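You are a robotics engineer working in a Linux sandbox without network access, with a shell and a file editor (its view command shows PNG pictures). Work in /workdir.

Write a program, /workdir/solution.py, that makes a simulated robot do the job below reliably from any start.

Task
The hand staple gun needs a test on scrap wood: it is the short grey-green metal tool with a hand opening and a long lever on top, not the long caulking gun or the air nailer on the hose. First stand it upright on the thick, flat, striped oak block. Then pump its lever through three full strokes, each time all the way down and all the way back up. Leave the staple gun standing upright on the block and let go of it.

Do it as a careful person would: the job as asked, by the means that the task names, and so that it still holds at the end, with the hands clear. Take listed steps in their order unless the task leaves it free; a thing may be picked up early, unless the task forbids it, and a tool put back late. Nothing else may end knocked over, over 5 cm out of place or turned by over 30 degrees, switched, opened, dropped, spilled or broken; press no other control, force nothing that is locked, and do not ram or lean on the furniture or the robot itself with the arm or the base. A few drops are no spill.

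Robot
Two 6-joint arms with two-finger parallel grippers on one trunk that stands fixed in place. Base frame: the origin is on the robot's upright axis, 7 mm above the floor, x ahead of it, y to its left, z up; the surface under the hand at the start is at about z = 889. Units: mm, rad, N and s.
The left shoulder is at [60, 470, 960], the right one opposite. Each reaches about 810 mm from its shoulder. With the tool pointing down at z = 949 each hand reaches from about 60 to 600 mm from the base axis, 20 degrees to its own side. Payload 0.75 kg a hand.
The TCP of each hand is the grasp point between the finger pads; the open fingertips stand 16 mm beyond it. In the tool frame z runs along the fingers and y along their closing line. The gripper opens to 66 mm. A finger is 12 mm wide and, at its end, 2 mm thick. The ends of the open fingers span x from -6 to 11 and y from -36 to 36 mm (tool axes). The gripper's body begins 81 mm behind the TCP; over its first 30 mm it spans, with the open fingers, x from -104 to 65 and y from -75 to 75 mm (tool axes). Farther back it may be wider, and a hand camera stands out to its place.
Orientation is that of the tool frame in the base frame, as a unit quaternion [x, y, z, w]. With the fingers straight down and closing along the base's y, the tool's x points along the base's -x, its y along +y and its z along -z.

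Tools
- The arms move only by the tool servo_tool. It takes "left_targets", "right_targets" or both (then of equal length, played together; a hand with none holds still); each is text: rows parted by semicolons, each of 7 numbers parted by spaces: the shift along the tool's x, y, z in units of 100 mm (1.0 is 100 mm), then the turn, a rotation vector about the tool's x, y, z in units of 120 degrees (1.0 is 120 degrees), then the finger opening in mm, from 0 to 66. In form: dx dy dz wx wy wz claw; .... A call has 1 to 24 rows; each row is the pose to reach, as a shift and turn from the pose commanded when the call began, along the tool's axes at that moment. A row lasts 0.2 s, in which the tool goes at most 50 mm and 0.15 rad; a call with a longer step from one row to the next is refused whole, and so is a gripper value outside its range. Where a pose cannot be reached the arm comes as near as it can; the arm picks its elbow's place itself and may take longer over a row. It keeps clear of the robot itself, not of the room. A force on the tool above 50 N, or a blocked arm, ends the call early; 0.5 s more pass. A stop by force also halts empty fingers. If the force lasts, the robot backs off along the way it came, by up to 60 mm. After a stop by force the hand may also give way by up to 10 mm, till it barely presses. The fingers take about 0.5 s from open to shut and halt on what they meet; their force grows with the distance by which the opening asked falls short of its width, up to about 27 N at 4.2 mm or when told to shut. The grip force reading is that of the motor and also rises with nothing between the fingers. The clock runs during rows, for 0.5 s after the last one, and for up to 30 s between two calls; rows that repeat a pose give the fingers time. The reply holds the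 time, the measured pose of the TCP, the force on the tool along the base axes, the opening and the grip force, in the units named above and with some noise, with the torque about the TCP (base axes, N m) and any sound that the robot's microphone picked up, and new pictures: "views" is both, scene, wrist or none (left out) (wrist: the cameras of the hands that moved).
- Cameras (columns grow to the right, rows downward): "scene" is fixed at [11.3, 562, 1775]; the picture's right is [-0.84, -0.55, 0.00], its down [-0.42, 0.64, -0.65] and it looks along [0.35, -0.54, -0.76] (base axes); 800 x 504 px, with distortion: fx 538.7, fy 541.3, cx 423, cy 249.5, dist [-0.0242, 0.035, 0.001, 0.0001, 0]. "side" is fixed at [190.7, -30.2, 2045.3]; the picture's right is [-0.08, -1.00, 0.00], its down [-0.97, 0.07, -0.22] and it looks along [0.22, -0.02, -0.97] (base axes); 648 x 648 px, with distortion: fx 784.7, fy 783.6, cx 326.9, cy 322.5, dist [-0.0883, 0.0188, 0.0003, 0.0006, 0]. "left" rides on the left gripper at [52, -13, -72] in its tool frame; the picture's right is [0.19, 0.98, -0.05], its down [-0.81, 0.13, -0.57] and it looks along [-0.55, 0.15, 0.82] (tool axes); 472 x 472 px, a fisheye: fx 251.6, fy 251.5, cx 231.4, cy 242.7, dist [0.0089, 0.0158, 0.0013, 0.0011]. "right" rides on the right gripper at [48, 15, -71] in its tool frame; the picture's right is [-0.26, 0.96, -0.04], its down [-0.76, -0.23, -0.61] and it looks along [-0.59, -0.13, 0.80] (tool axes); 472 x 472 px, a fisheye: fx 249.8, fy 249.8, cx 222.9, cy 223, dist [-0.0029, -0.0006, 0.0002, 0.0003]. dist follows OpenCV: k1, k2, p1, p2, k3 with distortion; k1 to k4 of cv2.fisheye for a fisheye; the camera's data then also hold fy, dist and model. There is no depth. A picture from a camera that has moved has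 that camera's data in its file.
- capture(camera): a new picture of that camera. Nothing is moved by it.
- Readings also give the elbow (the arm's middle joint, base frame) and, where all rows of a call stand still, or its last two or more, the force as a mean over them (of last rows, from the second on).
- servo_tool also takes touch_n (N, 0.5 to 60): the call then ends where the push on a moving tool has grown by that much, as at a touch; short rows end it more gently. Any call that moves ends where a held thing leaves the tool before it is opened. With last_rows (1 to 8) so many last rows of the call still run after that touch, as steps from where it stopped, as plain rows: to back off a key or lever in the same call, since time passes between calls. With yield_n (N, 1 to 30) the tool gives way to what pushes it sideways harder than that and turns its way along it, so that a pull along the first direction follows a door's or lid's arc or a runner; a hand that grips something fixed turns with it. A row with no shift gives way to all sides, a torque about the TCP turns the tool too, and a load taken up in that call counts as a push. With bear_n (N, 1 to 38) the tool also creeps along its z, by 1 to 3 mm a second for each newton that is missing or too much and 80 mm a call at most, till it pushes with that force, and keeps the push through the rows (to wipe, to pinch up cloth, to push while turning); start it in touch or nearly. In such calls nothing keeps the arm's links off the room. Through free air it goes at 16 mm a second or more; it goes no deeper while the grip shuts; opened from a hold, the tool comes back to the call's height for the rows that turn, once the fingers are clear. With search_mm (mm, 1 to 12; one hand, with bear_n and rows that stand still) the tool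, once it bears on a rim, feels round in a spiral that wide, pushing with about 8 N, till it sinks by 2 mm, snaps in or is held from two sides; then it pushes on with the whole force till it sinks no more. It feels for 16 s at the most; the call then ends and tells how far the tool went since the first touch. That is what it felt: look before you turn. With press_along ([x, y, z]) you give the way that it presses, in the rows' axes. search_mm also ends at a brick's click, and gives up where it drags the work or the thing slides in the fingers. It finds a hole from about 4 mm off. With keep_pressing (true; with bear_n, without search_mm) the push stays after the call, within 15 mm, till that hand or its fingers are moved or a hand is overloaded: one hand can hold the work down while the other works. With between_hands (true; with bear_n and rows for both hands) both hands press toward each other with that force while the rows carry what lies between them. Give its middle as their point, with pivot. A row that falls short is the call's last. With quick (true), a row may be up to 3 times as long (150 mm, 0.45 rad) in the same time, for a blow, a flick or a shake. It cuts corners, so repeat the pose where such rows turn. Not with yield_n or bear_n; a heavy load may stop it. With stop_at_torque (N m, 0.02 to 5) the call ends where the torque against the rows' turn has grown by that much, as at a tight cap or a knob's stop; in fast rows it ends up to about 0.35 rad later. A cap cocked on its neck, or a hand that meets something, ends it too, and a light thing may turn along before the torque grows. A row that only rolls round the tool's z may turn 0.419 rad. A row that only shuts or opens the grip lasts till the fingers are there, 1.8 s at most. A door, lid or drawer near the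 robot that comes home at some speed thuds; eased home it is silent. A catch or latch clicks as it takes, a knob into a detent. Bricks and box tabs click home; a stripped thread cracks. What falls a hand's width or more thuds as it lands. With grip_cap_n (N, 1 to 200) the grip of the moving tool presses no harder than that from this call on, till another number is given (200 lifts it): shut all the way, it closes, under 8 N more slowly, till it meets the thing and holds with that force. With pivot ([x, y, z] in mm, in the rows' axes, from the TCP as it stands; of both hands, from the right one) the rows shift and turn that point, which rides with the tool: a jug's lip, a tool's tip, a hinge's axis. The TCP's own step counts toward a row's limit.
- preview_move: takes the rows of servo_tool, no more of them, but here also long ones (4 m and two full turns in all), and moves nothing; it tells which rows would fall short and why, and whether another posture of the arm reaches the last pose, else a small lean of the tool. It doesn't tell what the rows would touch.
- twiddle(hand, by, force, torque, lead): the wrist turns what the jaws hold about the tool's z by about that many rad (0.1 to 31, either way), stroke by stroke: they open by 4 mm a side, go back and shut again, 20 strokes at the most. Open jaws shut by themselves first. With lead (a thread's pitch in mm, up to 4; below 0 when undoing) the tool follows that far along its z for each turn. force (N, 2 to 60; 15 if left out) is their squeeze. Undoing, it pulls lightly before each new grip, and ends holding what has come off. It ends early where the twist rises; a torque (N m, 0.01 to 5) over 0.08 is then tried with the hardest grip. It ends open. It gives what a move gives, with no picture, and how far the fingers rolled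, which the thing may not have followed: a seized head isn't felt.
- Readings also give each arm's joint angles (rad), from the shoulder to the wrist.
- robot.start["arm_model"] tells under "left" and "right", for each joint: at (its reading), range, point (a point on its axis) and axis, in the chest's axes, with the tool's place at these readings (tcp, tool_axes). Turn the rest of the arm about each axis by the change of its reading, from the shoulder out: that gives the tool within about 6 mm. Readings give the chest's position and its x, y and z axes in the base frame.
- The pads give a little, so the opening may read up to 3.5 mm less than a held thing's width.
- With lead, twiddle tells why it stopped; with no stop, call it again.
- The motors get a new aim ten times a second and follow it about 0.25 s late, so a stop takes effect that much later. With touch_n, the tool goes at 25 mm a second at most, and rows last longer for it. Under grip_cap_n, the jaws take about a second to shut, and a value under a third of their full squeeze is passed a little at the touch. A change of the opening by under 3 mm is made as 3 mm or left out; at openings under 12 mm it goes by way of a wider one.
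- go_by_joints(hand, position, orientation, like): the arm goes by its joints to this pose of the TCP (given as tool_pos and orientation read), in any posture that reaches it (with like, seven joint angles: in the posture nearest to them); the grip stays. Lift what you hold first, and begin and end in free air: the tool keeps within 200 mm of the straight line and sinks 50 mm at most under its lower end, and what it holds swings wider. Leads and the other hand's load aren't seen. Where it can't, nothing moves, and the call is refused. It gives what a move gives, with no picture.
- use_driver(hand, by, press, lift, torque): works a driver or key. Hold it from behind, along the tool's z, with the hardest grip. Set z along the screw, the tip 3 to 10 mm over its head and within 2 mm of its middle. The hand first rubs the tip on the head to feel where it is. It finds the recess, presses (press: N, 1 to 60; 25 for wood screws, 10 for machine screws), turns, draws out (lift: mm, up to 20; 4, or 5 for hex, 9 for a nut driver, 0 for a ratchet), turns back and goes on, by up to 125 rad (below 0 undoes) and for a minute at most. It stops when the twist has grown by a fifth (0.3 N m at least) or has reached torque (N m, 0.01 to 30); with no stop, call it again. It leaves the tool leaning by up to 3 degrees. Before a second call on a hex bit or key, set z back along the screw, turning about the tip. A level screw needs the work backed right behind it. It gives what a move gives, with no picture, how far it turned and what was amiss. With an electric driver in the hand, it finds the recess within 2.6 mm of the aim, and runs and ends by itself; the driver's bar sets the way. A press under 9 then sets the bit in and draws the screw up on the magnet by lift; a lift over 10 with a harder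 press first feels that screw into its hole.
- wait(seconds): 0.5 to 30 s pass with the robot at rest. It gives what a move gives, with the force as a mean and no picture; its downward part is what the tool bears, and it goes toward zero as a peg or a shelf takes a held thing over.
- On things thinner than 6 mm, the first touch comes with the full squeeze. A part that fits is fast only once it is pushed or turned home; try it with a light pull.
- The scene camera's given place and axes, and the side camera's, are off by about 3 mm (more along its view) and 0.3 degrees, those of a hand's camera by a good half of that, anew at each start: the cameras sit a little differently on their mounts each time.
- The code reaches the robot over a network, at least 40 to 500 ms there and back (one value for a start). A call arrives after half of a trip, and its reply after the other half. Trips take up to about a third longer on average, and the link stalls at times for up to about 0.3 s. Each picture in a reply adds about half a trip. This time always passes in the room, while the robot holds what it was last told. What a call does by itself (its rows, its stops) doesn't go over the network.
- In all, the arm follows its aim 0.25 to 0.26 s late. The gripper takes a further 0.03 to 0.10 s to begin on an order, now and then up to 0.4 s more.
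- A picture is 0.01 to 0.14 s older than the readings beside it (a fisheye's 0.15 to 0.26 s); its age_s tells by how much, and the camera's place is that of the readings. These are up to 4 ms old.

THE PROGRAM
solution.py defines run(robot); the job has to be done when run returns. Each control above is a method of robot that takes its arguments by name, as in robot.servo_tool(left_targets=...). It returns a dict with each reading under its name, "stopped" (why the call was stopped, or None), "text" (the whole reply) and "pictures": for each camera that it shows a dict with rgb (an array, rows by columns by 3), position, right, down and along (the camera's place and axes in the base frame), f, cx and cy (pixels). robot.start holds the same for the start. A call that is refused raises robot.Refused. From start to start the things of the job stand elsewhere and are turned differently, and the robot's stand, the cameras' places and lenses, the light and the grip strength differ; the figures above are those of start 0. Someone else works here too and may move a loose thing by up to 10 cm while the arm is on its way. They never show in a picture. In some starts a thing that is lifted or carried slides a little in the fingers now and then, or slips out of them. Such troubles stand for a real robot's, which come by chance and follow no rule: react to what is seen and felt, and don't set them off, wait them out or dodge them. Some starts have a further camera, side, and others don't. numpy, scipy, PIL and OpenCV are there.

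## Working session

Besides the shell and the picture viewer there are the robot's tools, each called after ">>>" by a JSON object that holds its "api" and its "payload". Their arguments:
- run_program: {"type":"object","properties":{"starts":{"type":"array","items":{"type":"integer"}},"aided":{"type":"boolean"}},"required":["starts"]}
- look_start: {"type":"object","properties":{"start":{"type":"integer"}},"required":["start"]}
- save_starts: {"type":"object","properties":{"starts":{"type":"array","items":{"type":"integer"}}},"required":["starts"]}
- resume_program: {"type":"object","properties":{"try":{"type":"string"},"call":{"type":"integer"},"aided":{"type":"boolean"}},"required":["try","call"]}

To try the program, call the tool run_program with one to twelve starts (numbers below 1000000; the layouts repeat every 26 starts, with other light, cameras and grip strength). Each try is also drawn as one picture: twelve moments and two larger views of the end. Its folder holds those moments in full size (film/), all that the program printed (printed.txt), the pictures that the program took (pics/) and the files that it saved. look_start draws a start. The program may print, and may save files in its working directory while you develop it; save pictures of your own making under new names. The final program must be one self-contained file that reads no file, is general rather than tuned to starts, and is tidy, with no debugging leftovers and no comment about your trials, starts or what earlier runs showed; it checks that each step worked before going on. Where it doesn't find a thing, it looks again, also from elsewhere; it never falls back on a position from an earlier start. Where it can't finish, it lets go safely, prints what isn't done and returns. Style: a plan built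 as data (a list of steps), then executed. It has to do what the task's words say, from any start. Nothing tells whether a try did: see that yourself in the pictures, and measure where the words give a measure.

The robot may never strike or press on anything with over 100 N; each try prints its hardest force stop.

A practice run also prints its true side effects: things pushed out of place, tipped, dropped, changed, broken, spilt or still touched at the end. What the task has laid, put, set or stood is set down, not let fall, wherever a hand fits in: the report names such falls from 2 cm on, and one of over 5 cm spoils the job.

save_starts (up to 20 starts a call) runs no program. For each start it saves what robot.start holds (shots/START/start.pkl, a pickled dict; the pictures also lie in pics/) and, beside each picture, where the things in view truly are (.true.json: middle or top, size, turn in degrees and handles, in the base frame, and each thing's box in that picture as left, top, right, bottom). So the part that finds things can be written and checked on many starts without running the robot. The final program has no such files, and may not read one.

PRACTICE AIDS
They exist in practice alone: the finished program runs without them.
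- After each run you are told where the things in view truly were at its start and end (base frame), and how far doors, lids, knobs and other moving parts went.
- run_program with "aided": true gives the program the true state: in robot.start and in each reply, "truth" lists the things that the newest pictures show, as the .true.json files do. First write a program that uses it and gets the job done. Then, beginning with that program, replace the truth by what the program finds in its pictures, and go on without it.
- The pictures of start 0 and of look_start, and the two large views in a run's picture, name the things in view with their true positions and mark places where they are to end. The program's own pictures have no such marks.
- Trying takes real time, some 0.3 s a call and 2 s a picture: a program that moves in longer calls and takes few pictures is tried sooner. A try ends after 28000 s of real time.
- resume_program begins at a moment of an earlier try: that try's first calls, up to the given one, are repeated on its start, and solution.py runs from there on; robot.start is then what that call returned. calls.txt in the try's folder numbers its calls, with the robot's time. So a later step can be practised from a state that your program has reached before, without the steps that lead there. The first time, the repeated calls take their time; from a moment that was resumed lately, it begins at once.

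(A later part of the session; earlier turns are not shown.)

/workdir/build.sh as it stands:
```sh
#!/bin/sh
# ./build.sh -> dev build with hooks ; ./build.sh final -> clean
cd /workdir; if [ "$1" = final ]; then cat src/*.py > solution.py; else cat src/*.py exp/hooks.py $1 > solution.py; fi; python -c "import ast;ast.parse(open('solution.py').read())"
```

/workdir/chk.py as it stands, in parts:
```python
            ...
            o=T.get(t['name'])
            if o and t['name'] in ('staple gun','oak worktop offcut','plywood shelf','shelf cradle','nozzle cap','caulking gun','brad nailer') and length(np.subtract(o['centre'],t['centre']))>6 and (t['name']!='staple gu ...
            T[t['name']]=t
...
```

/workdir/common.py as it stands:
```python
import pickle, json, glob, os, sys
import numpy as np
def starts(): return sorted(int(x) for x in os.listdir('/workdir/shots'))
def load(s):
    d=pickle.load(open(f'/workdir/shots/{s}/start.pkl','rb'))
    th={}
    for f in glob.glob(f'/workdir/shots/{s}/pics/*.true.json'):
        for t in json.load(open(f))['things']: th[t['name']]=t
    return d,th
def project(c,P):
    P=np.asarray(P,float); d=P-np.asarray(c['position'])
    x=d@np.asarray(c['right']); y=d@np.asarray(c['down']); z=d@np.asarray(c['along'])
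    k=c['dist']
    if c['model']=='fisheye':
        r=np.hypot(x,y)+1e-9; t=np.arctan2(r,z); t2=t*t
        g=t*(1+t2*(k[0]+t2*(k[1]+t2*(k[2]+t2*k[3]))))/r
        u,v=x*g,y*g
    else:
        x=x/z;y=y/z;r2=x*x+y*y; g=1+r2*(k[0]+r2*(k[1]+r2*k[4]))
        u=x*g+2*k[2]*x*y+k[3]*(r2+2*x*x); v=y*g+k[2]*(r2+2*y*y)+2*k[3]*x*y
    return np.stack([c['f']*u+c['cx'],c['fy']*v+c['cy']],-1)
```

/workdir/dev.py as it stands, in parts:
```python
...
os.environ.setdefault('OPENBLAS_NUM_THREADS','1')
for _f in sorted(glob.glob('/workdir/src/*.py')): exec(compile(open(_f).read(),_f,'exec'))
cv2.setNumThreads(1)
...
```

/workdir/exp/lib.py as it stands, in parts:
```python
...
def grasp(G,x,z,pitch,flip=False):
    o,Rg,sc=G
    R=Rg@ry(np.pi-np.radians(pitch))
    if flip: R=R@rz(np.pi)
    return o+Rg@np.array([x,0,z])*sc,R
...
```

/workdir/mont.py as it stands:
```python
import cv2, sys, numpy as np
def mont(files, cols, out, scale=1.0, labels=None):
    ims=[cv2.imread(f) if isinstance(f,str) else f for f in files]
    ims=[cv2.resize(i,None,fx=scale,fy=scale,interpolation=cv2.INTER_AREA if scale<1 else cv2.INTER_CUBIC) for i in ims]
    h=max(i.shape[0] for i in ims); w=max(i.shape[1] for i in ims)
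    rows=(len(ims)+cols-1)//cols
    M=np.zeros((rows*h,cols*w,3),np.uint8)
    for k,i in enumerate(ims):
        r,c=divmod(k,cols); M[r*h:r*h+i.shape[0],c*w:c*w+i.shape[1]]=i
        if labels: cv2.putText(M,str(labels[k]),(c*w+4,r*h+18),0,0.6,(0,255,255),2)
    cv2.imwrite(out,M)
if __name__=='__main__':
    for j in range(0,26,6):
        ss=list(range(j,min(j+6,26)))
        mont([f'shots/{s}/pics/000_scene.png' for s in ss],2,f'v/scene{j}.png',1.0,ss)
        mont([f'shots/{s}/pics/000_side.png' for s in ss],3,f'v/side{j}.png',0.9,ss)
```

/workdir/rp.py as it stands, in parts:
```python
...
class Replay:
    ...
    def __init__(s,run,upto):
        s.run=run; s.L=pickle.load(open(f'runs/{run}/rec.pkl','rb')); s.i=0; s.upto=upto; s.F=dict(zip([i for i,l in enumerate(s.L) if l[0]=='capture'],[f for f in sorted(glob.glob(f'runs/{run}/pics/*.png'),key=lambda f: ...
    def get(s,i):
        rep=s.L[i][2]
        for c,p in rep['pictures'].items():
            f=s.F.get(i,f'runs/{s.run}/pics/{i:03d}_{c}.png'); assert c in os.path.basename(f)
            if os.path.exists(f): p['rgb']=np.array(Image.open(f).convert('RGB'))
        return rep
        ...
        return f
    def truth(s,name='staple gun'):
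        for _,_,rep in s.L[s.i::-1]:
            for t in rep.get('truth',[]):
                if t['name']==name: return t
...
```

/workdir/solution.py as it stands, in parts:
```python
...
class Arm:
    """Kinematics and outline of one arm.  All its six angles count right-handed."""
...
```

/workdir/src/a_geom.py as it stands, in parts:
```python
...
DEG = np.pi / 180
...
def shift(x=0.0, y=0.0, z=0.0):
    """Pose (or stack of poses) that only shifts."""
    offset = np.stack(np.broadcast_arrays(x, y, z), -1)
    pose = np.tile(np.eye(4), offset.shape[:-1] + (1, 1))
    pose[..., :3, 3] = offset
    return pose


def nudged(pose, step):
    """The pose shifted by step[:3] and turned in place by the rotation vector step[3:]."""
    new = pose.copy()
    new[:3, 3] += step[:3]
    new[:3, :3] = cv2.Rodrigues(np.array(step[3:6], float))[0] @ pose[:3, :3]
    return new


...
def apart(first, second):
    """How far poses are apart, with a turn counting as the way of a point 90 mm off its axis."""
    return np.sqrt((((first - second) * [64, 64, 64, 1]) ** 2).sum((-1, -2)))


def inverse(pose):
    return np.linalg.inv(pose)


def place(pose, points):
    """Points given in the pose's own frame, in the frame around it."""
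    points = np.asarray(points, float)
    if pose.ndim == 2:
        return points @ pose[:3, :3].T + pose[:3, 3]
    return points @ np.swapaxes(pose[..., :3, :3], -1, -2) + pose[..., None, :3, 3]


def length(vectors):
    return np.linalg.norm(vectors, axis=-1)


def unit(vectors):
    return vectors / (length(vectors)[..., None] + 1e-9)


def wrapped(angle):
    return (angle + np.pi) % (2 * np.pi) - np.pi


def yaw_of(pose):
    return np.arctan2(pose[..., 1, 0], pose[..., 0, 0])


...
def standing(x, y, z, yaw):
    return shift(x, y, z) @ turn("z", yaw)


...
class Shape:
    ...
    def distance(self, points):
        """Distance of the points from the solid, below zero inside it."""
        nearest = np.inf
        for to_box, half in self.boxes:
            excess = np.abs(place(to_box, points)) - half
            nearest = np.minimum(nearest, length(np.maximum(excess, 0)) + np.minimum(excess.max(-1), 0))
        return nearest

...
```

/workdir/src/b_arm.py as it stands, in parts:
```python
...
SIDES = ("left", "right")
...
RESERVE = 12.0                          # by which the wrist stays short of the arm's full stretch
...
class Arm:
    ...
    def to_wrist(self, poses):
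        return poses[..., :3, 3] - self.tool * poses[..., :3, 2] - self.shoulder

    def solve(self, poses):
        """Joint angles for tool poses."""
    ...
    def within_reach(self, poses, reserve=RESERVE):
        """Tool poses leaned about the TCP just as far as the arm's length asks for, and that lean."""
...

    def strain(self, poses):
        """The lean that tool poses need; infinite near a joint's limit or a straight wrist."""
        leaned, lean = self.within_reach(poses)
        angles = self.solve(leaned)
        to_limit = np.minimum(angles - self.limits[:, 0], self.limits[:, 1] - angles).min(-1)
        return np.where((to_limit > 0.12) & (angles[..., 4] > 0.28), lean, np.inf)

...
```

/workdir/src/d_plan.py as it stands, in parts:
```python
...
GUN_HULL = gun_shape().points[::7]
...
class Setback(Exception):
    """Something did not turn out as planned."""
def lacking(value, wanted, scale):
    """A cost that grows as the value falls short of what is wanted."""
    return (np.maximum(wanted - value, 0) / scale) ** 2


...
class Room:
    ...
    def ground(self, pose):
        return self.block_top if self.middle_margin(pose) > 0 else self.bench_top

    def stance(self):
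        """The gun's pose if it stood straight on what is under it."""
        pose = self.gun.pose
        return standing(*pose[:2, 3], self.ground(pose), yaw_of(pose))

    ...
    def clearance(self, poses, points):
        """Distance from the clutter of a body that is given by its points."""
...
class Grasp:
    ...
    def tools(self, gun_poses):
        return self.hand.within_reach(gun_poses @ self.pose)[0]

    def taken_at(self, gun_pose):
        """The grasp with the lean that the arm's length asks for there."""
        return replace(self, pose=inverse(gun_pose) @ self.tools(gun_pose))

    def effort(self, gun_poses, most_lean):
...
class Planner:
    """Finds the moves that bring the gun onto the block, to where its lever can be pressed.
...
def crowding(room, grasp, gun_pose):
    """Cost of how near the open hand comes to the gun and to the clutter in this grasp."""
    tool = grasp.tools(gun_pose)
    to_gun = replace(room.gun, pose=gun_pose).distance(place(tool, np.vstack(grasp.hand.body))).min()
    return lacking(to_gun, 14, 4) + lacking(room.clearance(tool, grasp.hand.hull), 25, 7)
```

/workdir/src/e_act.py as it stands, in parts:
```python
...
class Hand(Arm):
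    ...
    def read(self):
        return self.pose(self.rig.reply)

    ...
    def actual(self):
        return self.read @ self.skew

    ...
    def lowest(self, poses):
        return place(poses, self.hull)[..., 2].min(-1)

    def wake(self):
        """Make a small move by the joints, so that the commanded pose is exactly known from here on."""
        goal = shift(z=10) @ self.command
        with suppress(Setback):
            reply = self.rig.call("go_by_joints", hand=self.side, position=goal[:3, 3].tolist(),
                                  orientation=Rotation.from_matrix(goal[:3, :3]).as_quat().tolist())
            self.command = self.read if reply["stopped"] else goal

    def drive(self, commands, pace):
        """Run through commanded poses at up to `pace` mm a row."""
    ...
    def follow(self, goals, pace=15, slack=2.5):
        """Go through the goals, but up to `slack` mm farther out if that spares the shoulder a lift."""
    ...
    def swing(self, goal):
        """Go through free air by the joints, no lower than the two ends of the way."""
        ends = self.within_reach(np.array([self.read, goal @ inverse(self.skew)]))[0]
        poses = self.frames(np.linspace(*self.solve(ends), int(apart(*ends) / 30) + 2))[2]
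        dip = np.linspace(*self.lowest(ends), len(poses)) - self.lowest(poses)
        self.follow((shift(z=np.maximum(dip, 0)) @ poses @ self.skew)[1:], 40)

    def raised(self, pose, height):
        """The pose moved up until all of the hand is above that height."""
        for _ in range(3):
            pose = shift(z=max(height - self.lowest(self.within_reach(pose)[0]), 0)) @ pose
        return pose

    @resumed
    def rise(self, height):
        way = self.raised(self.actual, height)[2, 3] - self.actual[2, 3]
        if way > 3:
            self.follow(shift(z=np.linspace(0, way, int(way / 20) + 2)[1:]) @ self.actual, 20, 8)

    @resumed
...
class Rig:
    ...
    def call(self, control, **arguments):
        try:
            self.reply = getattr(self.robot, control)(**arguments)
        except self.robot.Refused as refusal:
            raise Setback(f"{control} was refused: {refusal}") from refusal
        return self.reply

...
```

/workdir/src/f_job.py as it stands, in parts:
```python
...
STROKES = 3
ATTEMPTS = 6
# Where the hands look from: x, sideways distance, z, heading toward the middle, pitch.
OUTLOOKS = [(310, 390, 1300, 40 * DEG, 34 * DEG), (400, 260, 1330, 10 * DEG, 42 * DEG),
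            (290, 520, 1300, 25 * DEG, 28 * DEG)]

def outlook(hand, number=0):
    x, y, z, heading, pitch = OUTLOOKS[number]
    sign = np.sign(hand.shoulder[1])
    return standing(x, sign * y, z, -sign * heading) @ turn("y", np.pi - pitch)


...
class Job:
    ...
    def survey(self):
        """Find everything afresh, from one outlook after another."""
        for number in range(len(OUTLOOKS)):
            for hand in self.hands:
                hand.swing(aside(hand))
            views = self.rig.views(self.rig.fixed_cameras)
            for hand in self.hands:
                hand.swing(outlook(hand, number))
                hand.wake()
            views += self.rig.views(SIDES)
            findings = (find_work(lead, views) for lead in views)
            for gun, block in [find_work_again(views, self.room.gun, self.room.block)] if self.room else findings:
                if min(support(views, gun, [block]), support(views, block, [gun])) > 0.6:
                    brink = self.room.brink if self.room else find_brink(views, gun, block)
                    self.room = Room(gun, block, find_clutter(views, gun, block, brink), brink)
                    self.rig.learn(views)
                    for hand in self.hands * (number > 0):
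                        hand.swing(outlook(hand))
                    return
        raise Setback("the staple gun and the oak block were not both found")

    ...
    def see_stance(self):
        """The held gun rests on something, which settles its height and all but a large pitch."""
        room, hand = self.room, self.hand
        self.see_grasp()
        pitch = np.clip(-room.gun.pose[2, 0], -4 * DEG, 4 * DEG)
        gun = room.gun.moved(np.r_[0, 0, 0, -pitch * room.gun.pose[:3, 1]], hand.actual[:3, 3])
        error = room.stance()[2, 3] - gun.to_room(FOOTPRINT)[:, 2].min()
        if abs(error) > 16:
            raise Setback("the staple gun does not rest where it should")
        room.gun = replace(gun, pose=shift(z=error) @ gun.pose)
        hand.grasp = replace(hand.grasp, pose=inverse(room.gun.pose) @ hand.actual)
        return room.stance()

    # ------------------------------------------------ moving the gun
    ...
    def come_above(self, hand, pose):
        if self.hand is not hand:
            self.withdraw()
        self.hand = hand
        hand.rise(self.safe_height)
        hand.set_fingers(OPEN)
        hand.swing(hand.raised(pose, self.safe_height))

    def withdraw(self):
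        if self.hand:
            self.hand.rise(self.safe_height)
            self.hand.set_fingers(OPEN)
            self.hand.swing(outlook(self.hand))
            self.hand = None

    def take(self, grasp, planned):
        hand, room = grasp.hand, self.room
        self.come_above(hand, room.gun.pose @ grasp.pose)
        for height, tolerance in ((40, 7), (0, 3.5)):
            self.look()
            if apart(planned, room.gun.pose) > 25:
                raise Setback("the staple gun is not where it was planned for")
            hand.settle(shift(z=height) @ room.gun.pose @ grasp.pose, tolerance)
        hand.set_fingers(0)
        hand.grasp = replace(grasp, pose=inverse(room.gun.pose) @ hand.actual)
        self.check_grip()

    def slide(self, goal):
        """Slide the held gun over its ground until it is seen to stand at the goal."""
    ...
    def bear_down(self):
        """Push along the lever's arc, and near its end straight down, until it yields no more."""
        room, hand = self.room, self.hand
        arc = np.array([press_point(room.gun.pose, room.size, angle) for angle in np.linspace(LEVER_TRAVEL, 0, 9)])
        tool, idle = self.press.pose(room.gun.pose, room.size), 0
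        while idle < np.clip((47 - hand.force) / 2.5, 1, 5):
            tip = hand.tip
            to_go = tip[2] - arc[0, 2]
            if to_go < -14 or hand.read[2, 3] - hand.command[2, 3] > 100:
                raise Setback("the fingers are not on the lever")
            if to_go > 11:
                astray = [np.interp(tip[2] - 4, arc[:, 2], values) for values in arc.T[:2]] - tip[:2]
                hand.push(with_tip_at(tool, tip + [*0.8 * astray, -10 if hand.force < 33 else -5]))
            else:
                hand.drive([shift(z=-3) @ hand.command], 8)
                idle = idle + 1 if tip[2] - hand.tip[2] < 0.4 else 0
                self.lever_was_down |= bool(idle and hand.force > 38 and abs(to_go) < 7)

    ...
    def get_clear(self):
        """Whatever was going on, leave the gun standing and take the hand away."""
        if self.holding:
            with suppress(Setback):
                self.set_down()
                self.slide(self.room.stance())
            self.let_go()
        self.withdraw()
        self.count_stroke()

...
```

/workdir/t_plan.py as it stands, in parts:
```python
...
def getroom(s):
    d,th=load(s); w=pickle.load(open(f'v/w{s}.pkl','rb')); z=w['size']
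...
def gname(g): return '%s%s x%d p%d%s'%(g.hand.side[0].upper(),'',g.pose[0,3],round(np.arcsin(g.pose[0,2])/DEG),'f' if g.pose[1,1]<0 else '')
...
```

```bash
cd /workdir && python - <<'E'
from rp import *
r=Replay('022_start129',200)
ims=[cv2.resize(np.array(Image.open(r.F[c]).convert('RGB'))[40:400,56:416],None,fx=1.6,fy=1.6) for c in (40,46)]
print([r.F[c] for c in (40,46)])
Image.fromarray(np.hstack(ims)).save('v/a.png')
print(r.L[42][2]['text'][:600])
import glob
for d in sorted(glob.glob('runs/01[679]*')+glob.glob('runs/022*')):
    L=pickle.load(open(d+'/rec.pkl','rb')); T=None; last=None; o=[]
    for i,(n,k,rep) in enumerate(L):
        t=[t for t in rep.get('truth',[]) if t['name']=='staple gun']
        if 'left_opening' in rep:
            if last and t and T:
                for s in SIDES:
                    if 15<last[s+'_opening']<40 and rep[s+'_opening']>60: o.append((i,round(last[s+'_opening']),np.subtract(t[0]['centre'],T['centre']).astype(int).tolist(),T.get('tilt',0),t[0].get('tilt',0)))
            last=rep
        T=t[0] if t else None
    print(d[5:],o)
E
```

```text
['runs/022_start129/pics/046_left.png', 'runs/022_start129/pics/052_left.png']
time_s: 83.7
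left_tool_pos: [433.8, 81.9, 980.1]
left_orientation: [0.921, 0.391, 0.004, -0.002]
left_wrist_force: [-5.9, 6.1, -3.4]
left_mean force: [-6.67, 6.68, -3.56]
left_torque: [-0.1, -0.18, 0.0]
left_opening: 66.0
left_grip_force: 0.1
left_joint angles: [0.808, 0.709, 0.0, 0.759, -0.01, 1.674, -1.534]
left_elbow: [226.0, 295.8, 1149.0]
right_tool_pos: [303.3, -390.4, 1315.0]
right_orientation: [-0.329, 0.896, 0.095, 0.284]
right_wrist_force: [-6.9, 0.7, -15.9]
right_mean force: [-6.36, 0.5, -15.45]
right_torque: [0.06, -0.34, -0.09]
right_opening: 66.0
right_grip_force: 0.1
right_joint
016_start0 [(40, 31, [0, 0, 0], 0, 0), (141, 24, [2, 1, -1], 2, 0)]
016_start8 [(80, 23, [2, 1, 0], 3, 0), (119, 20, [0, -1, 0], 1, 0)]
017_start1 [(43, 27, [0, 0, 0], 1, 0), (137, 24, [0, 0, 0], 0, 0)]
017_start2 [(80, 24, [0, 9, -2], 11, 1)]
017_start3 [(80, 28, [0, 0, 0], 0, 0)]
017_start4 [(43, 23, [0, 0, 0], 0, 0), (119, 24, [0, 0, 0], 0, 0)]
019_start10 [(42, 25, [3, 0, 0], 2, 0), (158, 23, [0, 0, 0], 0, 0)]
019_start11 [(44, 28, [4, 1, -1], 5, 0), (139, 24, [0, 0, 0], 0, 0)]
019_start12 [(91, 24, [0, 0, 0], 0, 0), (134, 23, [3, -2, -1], 3, 0)]
019_start13 [(103, 27, [0, 0, 0], 0, 0)]
019_start2 [(97, 20, [0, 0, 0], 0, 0)]
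019_start5 [(51, 21, [0, 1, -1], 0, 0), (148, 22, [0, 0, 0], 0, 0)]
019_start6 [(81, 23, [0, 1, 0], 1, 0)]
019_start7 [(41, 27, [0, 0, 0], 0, 0), (93, 24, [0, 0, 0], 0, 0), (250, 24, [0, 1, 0], 0, 0)]
022_start118 [(92, 21, [0, 0, 0], 0, 0)]
022_start119 [(104, 23, [0, 0, 0], 0, 0)]
022_start120 [(42, 25, [0, 0, 0], 0, 0), (123, 27, [0, 0, 0], 0, 0)]
022_start121 [(78, 22, [0, 0, 0], 0, 0)]
022_start122 [(51, 24, [-1, 5, 0], 4, 0), (142, 25, [0, 0, 0], 0, 0)]
022_start123 [(54, 21, [-1, 0, 0], 0, 0), (142, 20, [0, 0, 0], 1, 0)]
022_start124 [(90, 27, [0, 0, 0], 0, 0)]
022_start125 [(41, 20, [0, 0, 0], 0, 0), (111, 24, [0, 0, 0], 0, 0)]
022_start126 [(52, 32, [0, 1, 0], 0, 0), (146, 23, [1, 0, 0], 0, 0)]
022_start127 [(56, 31, [0, -1, -1], 1, 0)]
022_start128 [(80, 26, [0, 0, 0], 0, 0)]
022_start129 [(42, 22, [13, -13, 0], 0, 0), (84, 24, [0, 0, 0], 0, 0), (177, 24, [0, 1, -1], 1, 0)]
```

View /workdir/v/a.png

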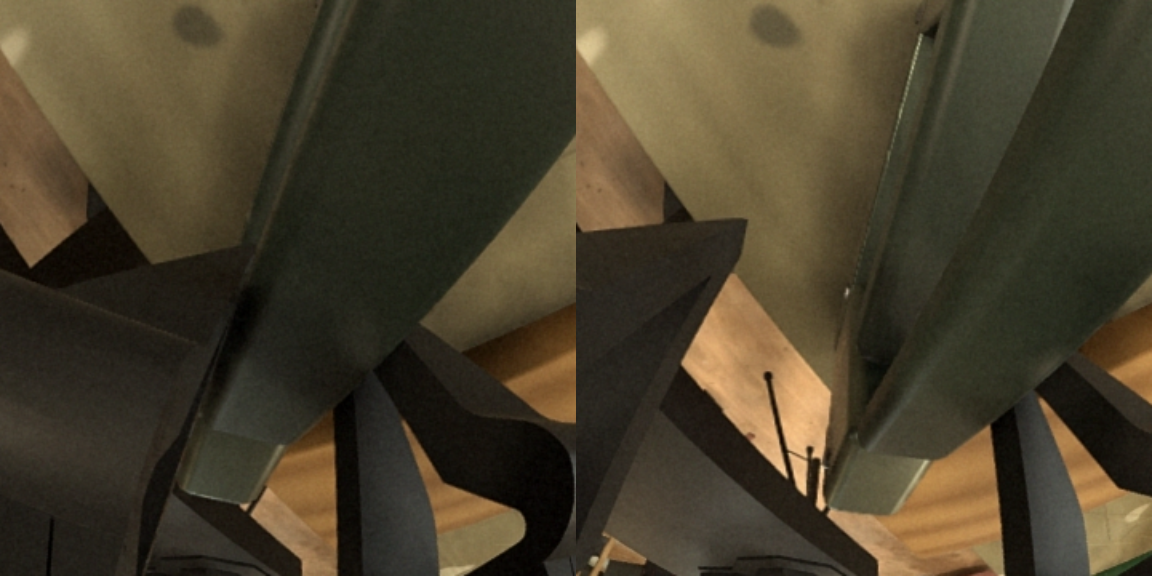

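```bash
cd /workdir && cp -r src old/src_v4 && python - <<'E'
import re
def sub(f,a,b):
    s=open(f).read(); assert s.count(a)==1,(f,a,s.count(a)); open(f,'w').write(s.replace(a,b))
sub('src/b_arm.py','''    def strain(self, poses):''','''    def lifted(self, pose, ways):
        """The tool pose moved up.  Where the arm is too short for that, it first leans and then draws in."""
        first = np.minimum(ways, 60)
        poses = shift(z=ways - first) @ self.within_reach(shift(z=first) @ pose)[0]
        wrist = self.to_wrist(poses)
        level = wrist * [1, 1, 0]
        allowed = np.sqrt(np.maximum((self.upper + self.fore - RESERVE) ** 2 - wrist[..., 2] ** 2, 0))
        return shift(*(unit(level) * np.minimum(allowed - length(level), 0)[..., None]).T) @ poses

    def strain(self, poses):''')
sub('src/e_act.py','''    def raised(self, pose, height):
        """The pose moved up until all of the hand is above that height."""
        for _ in range(3):
            pose = shift(z=max(height - self.lowest(self.within_reach(pose)[0]), 0)) @ pose
        return pose

    @resumed
    def rise(self, height):
        way = self.raised(self.actual, height)[2, 3] - self.actual[2, 3]
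        if way > 3:
            self.follow(shift(z=np.linspace(0, way, int(way / 20) + 2)[1:]) @ self.actual, 20, 8)
''','''    def way_up(self, pose, height):
        """Poses that lead from this one up until all of the hand is above that height."""
        ways = np.arange(0.0, 240, 4)
        way = ways[np.argmax(np.minimum(self.lowest(self.lifted(pose, ways)), height))]
        return self.lifted(pose, np.linspace(0, way, int(way / 20) + 2)[1:])

    @resumed
    def rise(self, height):
        if self.lowest(self.actual) < height - 6:
            self.follow(self.way_up(self.actual, height), 20, 8)
''')
sub('src/e_act.py','''    def wake(self):
        """Make a small move by the joints, so that the commanded pose is exactly known from here on."""
        goal = shift(z=10) @ self.command
        with suppress(Setback):
            reply = self.rig.call("go_by_joints", hand=self.side, position=goal[:3, 3].tolist(),
                                  orientation=Rotation.from_matrix(goal[:3, :3]).as_quat().tolist())
            self.command = self.read if reply["stopped"] else goal
''','''    def park(self, goal):
        """Go to a pose high in free air, and there into the usual posture with an exactly known command."""
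        with suppress(Stopped):
            self.swing(shift(z=-16) @ goal)
        with suppress(Setback):
            reply = self.rig.call("go_by_joints", hand=self.side, position=goal[:3, 3].tolist(),
                                  orientation=Rotation.from_matrix(goal[:3, :3]).as_quat().tolist(),
                                  like=np.insert(self.solve(goal) * self.signs, 2, 0).tolist())
            self.command = self.read if reply["stopped"] else goal
        if apart(self.read, goal) > 80:
            raise Setback(f"the {self.side} arm is stuck")
''')
sub('src/f_job.py','''                hand.swing(outlook(hand, number))
                hand.wake()
''','''                hand.park(outlook(hand, number))
''')
sub('src/f_job.py','''            self.hand.swing(outlook(self.hand))
''','''            self.hand.park(outlook(self.hand))
''')
sub('src/f_job.py','[(310, 390, 1300, 40 * DEG, 34 * DEG), (400, 260, 1330, 10 * DEG, 42 * DEG),\n            (290, 520, 1300,','[(310, 390, 1315, 40 * DEG, 34 * DEG), (400, 260, 1345, 10 * DEG, 42 * DEG),\n            (290, 520, 1315,')
sub('src/f_job.py','hand.swing(hand.raised(pose, self.safe_height))','hand.swing(hand.way_up(pose, self.safe_height)[-1])')
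sub('src/f_job.py','''        hand.grasp = replace(hand.grasp, pose=inverse(room.gun.pose) @ hand.actual)
        return room.stance()
''','''        hand.grasp = replace(hand.grasp, pose=inverse(room.gun.pose) @ hand.actual)
        return hand.grasp.unleaned(hand.actual, room.ground(room.gun.pose))
''')
sub('src/f_job.py','self.slide(self.room.stance())','self.slide(self.see_stance())')
sub('src/f_job.py','room.gun.pose) > 25:','room.gun.pose) > 18:')
sub('src/f_job.py','ATTEMPTS = 6','ATTEMPTS = 8')
sub('src/f_job.py','np.clip((47 - hand.force) / 2.5, 1, 5)','np.clip((47 - hand.force) / 2.5, 0, 5)')
sub('src/f_job.py','hand.drive([shift(z=-3) @ hand.command], 8)','hand.drive([shift(z=-3 if hand.force < 38 else -1.5) @ hand.command], 8)')
sub('src/d_plan.py','''        """The grasp with the lean that the arm's length asks for there."""
        return replace(self, pose=inverse(gun_pose) @ self.tools(gun_pose))
''','''        """The grasp with the pitch that the arm's length asks for there; the gun follows any other lean."""
        leaned = inverse(gun_pose) @ self.tools(gun_pose)
        axis = np.cross(leaned[:3, 1], self.pose[:3, 1])
        return replace(self, pose=nudged(leaned, np.r_[0, 0, 0, unit(axis) * np.arcsin(length(axis))]))

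    def unleaned(self, tool, ground):
        """The standing pose of the gun for which `tools` gives that pose of the tool."""
        held = tool @ inverse(self.pose)
        stand = np.r_[held[:2, 3], ground, yaw_of(held)]
        for _ in range(8):
            trial = self.tools(standing(*stand))
            stand += [*(tool - trial)[:2, 3], 0, wrapped(yaw_of(held) - yaw_of(trial @ inverse(self.pose)))]
        return standing(*stand)
''')
sub('src/d_plan.py','''    """Cost of how near the open hand comes to the gun and to the clutter in this grasp."""
    tool = grasp.tools(gun_pose)
    to_gun = replace(room.gun, pose=gun_pose).distance(place(tool, np.vstack(grasp.hand.body))).min()
    return lacking(to_gun, 14, 4) + lacking(room.clearance(tool, grasp.hand.hull), 25, 7)''','''    """Cost of how near the hand comes to the gun in this grasp, and both of them to the clutter."""
    tool = grasp.tools(gun_pose)
    to_gun = replace(room.gun, pose=gun_pose).distance(place(tool, np.vstack(grasp.hand.body))).min()
    held = tool @ inverse(grasp.taken_at(gun_pose).pose)
    before, after = room.clearance(np.array([gun_pose, held]), GUN_HULL * room.size)
    return (lacking(to_gun, 14, 4) + lacking(room.clearance(tool, grasp.hand.hull), 25, 7)
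            + lacking(after, min(before, 20), 7))''')
E
cat > ed.py <<'E'
def sub(f,a,b):
    f='/workdir/src/'+{'a':'a_geom','b':'b_arm','c':'c_vision','d':'d_plan','e':'e_act','f':'f_job'}[f]+'.py' if len(f)==1 else f
    s=open(f).read(); assert s.count(a)==1,(f,a,s.count(a)); open(f,'w').write(s.replace(a,b))
E
time python t_plan.py | cut -c1-190
```

```text
0: 4s | R x66 p-48 l0 d178 s93/c0.3/t0 | R x4 p-40 l0 d186 s63/c0.2/t0 H239/c0.8/t0 s57/c0.2/t0 | m37 press r 12 0 c1.4
1: 3s | L x-75 p32 l-0 d252 s107/c0.4/t0 | R x3 p-48 l0 d191 H236/c0.8/t0 s98/c0.3/t0 | m36 press r 36 0 c1.7
2: 3s | L x4 p-32f l-0 d227 s189/c0.8/t0 H249/c0.9/t0 | m32 press r 12 0 c0.7
3: 3s | L x18 p-48 l-0 d153 s153/c0.5/t0 H255/c0.9/t0 | m11 press r 12 0 c0.9
4: 3s | L x-71 p16 l0 d202 s147/c0.5/t0 | R x-4 p40f l0 d176 s28/c0.1/t0 H264/c0.9/t0 | m24 press r 24 0 c1.7
5: 3s | L x7 p0f l-0 d215 s190/c0.6/t0 | R x5 p-16 l0 d185 s75/c0.3/t0 H210/c0.8/t0 s66/c0.2/t0 | m34 press r 0 0 c0.4
6: 3s | L x18 p-48f l-0 d280 s148/c0.5/t0 H199/c0.8/t0 | m19 press r 24 0 c1.7
7: 3s | R x-75 p64 l0 d175 s90/c0.5/t0 | L x4 p-40f l-0 d194 s163/c0.6/t0 | R x20 p-56 l0 d177 s34/c0.1/t0 H229/c0.8/t0 s101/c0.3/t0 | m38 press r 36 0 c1.1
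8: 2s | L x17 p-64 l0 d259 s126/c0.4/t0 H247/c0.9/t0 | m24 press r 24 0 c1.7
9: FAIL
10: 3s | L x9 p16 l0 d205 s116/c0.5/t0 | R x21 p-48 l0 d180 s60/c0.2/t0 H248/c0.9/t0 s123/c0.4/t0 | m39 press r 24 0 c0.5
11: 2s | L x18 p-41f l0 d134 s138/c0.5/t2 H188/c0.7/t0 | m23 press r 48 0 c2.7
12: 3s | L x3 p-48 l-0 d205 s169/c0.5/t0 H237/c0.8/t0 | R x8 p8 l-0 d184 s92/c0.3/t0 | m43 press r 12 0 c0.1
13: 3s | L x19 p-56f l-0 d300 s270/c0.8/t0 H261/c0.9/t0 | m40 press r 36 0 c2.2
14: 2s | L x4 p-24 l0 d178 s217/c1.0/t0 H177/c0.7/t0 | m25 press r 24 0 c1.7
15: 3s | R x5 p-32f l-0 d197 s237/c0.7/t0 H208/c0.8/t0 s61/c0.2/t0 | m38 press r 24 0 c0.5
16: 2s | R x-77 p32 l-0 d182 s200/c0.6/t0 | R x-7 p16f l0 d189 s28/c0.1/t0 H121/c0.7/t0 | m44 press r 24 0 c0.3
17: 2s | L x-3 p40f l0 d285 H289/c1.0/t0 | m31 press l 36 0 c0.8
18: 3s | L x4 p-32f l-0 d203 s179/c0.6/t0 | R x19 p-56f l-0 d182 s63/c0.2/t0 H205/c0.8/t0 s123/c0.4/t0 | m39 press r 24 0 c0.5
19: 3s | L x-70 p24 l-0 d240 s141/c0.5/t0 | R x3 p-40 l0 d183 s28/c0.1/t0 H237/c0.8/t0 s133/c0.4/t0 | m42 press r 12 0 c0.2
20: 2s | L x19 p-72 l0 d260 s96/c0.3/t0 H290/c1.0/t0 | m14 press r 36 0 c1.9
21: 2s | L x-4 p40f l0 d287 H246/c0.9/t0 | m12 press l 36 0 c1.1
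22: 7s | L x67 p-45f l0 d122 s261/c6.6/t16 | R x4 p-40 l0 d183 s28/c0.1/t0 H142/c0.6/t0 s92/c0.3/t0 | m38 press r 24 0 c1.6
23: 4s | L x66 p-26f l0 d144 s317/c1.8/t7 | R x4 p-40 l0 d178 s19/c0.1/t0 H235/c0.8/t0 | m36 press r 24 0 c1.8
24: 2s | L x20 p-56 l-0 d217 s174/c0.5/t0 H196/c0.7/t0 | m27 press r 24 0 c1.7
25: 2s | L x7 p-8 l0 d180 s86/c0.3/t0 | R x3 p-48 l0 d177 s115/c0.4/t0 H182/c0.7/t0 s83/c0.3/t0 | m42 press r 36 0 c0.9
real	0m42.230s
user	1m20.440s
sys	0m0.725s
```

```bash
cd /workdir && python - <<'E'
from t_plan import *
room,hands=getroom(9)
print('gun',room.gun.pose[:3,3],yaw_of(room.gun.pose)/DEG,'block',room.block.pose[:3,3],yaw_of(room.block.pose)/DEG,room.size,'brink',room.brink[:3,3],yaw_of(room.brink)/DEG,[h.shoulder for h in hands],hands[0].upper,hands[0].fore,hands[0].tool,hands[0].limits)
P=Planner(room,hands); ob=P.on_block
print('final finite',np.isfinite(P.final).sum(),P.final.min())
for g,t,p,l in zip(P.grasps,P.take,P.put,P.lift):
    if np.isfinite(p[ob]).any() : print(gname(g),g.balanced,'take0 %.1f'%t[0],'put',np.isfinite(p[ob]).sum(),'%.1f'%p[ob].min(),'fin %.1f'%(p+P.final).min(),'lift %.1f'%l[0])
E
```

```text
gun [699.67 217.37 974.34] -22.416604157520972 block [ 691.29 -212.54  974.34] 106.27200926543516 1.0627555915203915 brink [ 555.37 -207.8   974.34] -2.0 [array([ 60.1, 469.9, 960. ]), array([  60.1, -470.1,  960. ])] 305.9089080102115 300.0390974523154 199.70726075934243 [[-3.05  3.05]
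 [-1.82  1.22]
 [ 0.03  3.11]
 [-3.05  3.05]
 [-1.83  2.2 ]
 [-3.05  3.05]]
final finite 176 3.775029647839517
R x-79 p24 False take0 inf put 31 6.2 fin inf lift inf
R x-79 p24f False take0 inf put 14 8.3 fin inf lift inf
R x-78 p32 False take0 inf put 182 0.8 fin inf lift inf
R x-78 p32f False take0 inf put 105 0.9 fin inf lift inf
R x-77 p40 False take0 inf put 363 0.0 fin 8.8 lift inf
R x-77 p40f False take0 inf put 249 0.0 fin 9.9 lift inf
R x-77 p48 False take0 inf put 566 0.0 fin 5.3 lift inf
R x-77 p48f False take0 inf put 433 0.0 fin 5.4 lift inf
R x-76 p56 False take0 inf put 756 0.0 fin 5.1 lift inf
R x-76 p56f False take0 inf put 638 0.0 fin 5.1 lift inf
R x-76 p64 False take0 inf put 874 0.0 fin 4.7 lift inf
R x-76 p64f False take0 inf put 813 0.0 fin 4.7 lift inf
R x-75 p72 False take0 inf put 942 0.0 fin 4.7 lift inf
R x-75 p72f False take0 inf put 917 0.0 fin 4.7 lift inf
R x-13 p-48f True take0 inf put 169 1.5 fin inf lift inf
R x-12 p-40 True take0 inf put 14 10.6 fin inf lift inf
R x-12 p-40f True take0 inf put 28 8.5 fin inf lift inf
R x3 p-56 True take0 inf put 382 0.0 fin inf lift inf
R x3 p-48 True take0 inf put 200 0.3 fin inf lift inf
R x4 p-40 True take0 inf put 59 3.9 fin inf lift inf
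R x4 p-40f True take0 inf put 101 3.0 fin inf lift inf
R x19 p-72 True take0 inf put 831 0.0 fin inf lift 6.5
R x20 p-64 True take0 inf put 699 0.0 fin inf lift 11.5
R x20 p-64f True take0 inf put 780 0.0 fin inf lift 7.3
R x20 p-56 True take0 inf put 501 0.0 fin inf lift inf
R x20 p-56f True take0 inf put 606 0.0 fin inf lift 10.6
R x21 p-48 True take0 inf put 298 0.0 fin inf lift inf
R x21 p-48f True take0 inf put 405 0.0 fin inf lift inf
R x21 p-40 True take0 inf put 139 0.9 fin inf lift inf
R x21 p-40f True take0 inf put 216 0.8 fin inf lift inf
R x22 p-32 True take0 inf put 25 6.3 fin inf lift inf
R x22 p-32f True take0 inf put 58 4.8 fin inf lift inf
R x66 p-72 False take0 inf put 896 0.0 fin inf lift inf
R x66 p-72f False take0 inf put 897 0.0 fin inf lift inf
R x66 p-64 False take0 inf put 936 0.0 fin inf lift inf
R x66 p-64f False take0 inf put 982 0.0 fin inf lift inf
R x67 p-56 False take0 inf put 807 0.0 fin inf lift inf
R x67 p-56f False take0 inf put 894 0.0 fin inf lift inf
R x67 p-48 False take0 inf put 640 0.0 fin inf lift inf
R x67 p-48f False take0 inf put 772 0.0 fin inf lift inf
R x68 p-40 False take0 inf put 429 0.0 fin inf lift inf
R x68 p-40f False take0 inf put 565 0.0 fin inf lift inf
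R x69 p-32 False take0 inf put 255 0.0 fin inf lift inf
R x69 p-32f False take0 inf put 362 0.0 fin inf lift inf
R x69 p-24 False take0 inf put 110 1.0 fin inf lift inf
R x69 p-24f False take0 inf put 172 0.9 fin inf lift inf
R x70 p-16 False take0 inf put 14 8.9 fin inf lift inf
R x70 p-16f False take0 inf put 30 6.9 fin inf lift inf
```

```bash
cd /workdir && ls shots/9/pics/ && python -c "
from PIL import Image
import glob
a=Image.open(glob.glob('shots/9/pics/*scene.png')[0]); a.save('v/a.png')"
```

```text
000_left.json
000_left.png
000_left.true.json
000_right.json
000_right.png
000_right.true.json
000_scene.json
000_scene.png
000_scene.true.json
000_side.json
000_side.png
000_side.true.json
```

View /workdir/v/a.png

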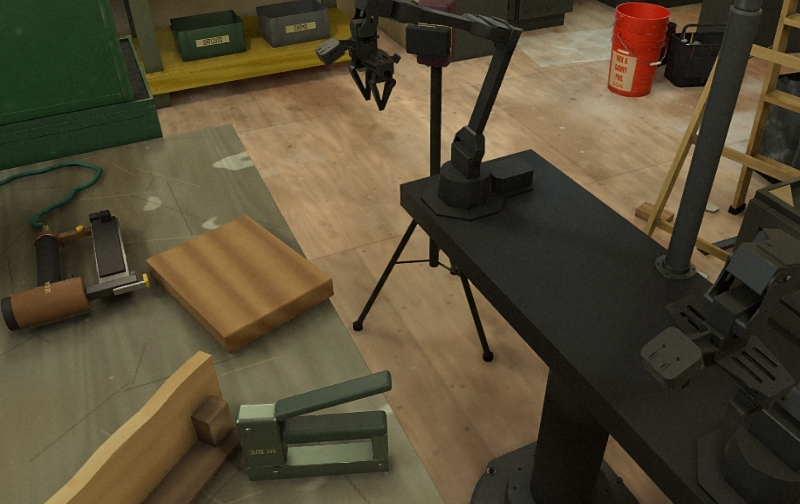

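```bash
cd /workdir; for d in shots/* runs/0*; do if [ -d $d/pics ] && ! ls $d/pics | grep -q side; then echo -n "$d "; fi; done; echo; ./build.sh; python -c "import ast;ast.parse(open('solution.py').read())"; python - <<'E'
from dev import *
d,th=load(0)
for s in SIDES:
    a=Arm(d,s)
    for n in range(3): print(np.insert(a.solve(outlook(a,n))*a.signs,2,0),a.strain(outlook(a,n)))
E
```

```text
[ 0.05 -0.33  0.    1.09  0.36  1.87 -0.45] 0.0
[ 0.73  0.18  0.    0.41 -0.38  1.87  0.31] 0.045702711957242625
[-0.55 -0.28  0.    1.    0.47  2.09 -0.68] inf
[ 0.05 -0.33  0.    1.09  0.36  1.87 -0.45] 0.0
[ 0.73  0.18  0.    0.41 -0.38  1.88  0.31] 0.04580675483156682
[-0.55 -0.28  0.    1.    0.47  2.09 -0.68] inf
```

```bash
cd /workdir && python - <<'E'
from ed import *
sub('f','(400, 260, 1345, 10 * DEG, 42 * DEG)','(390, 270, 1330, 10 * DEG, 42 * DEG)')
sub('f','(290, 520, 1315, 25 * DEG, 28 * DEG)','(300, 520, 1315, 25 * DEG, 32 * DEG)')
import pickle,glob
print([f for f in glob.glob('shots/*/start.pkl') if 'side' not in pickle.load(open(f,'rb'))['pictures']], len(glob.glob('shots/*')))
for f in glob.glob('runs/007*/survey.pkl'):
    d=pickle.load(open(f,'rb')); s=d['start'] if isinstance(d,dict) else d[0]; print(list(s['pictures']),end='')
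E
./build.sh
```

```text
[] 40
['scene', 'right', 'left', 'side']['scene', 'right', 'left', 'side']['scene', 'right', 'left', 'side']['scene', 'right', 'left', 'side']['scene', 'right', 'left', 'side']['scene', 'right', 'left', 'side']['scene', 'right', 'left', 'side']['scene', 'right', 'left', 'side']['scene', 'right', 'left', 'side']['scene', 'right', 'left', 'side']['scene', 'right', 'left', 'side']['scene', 'right', 'left', 'side']
```

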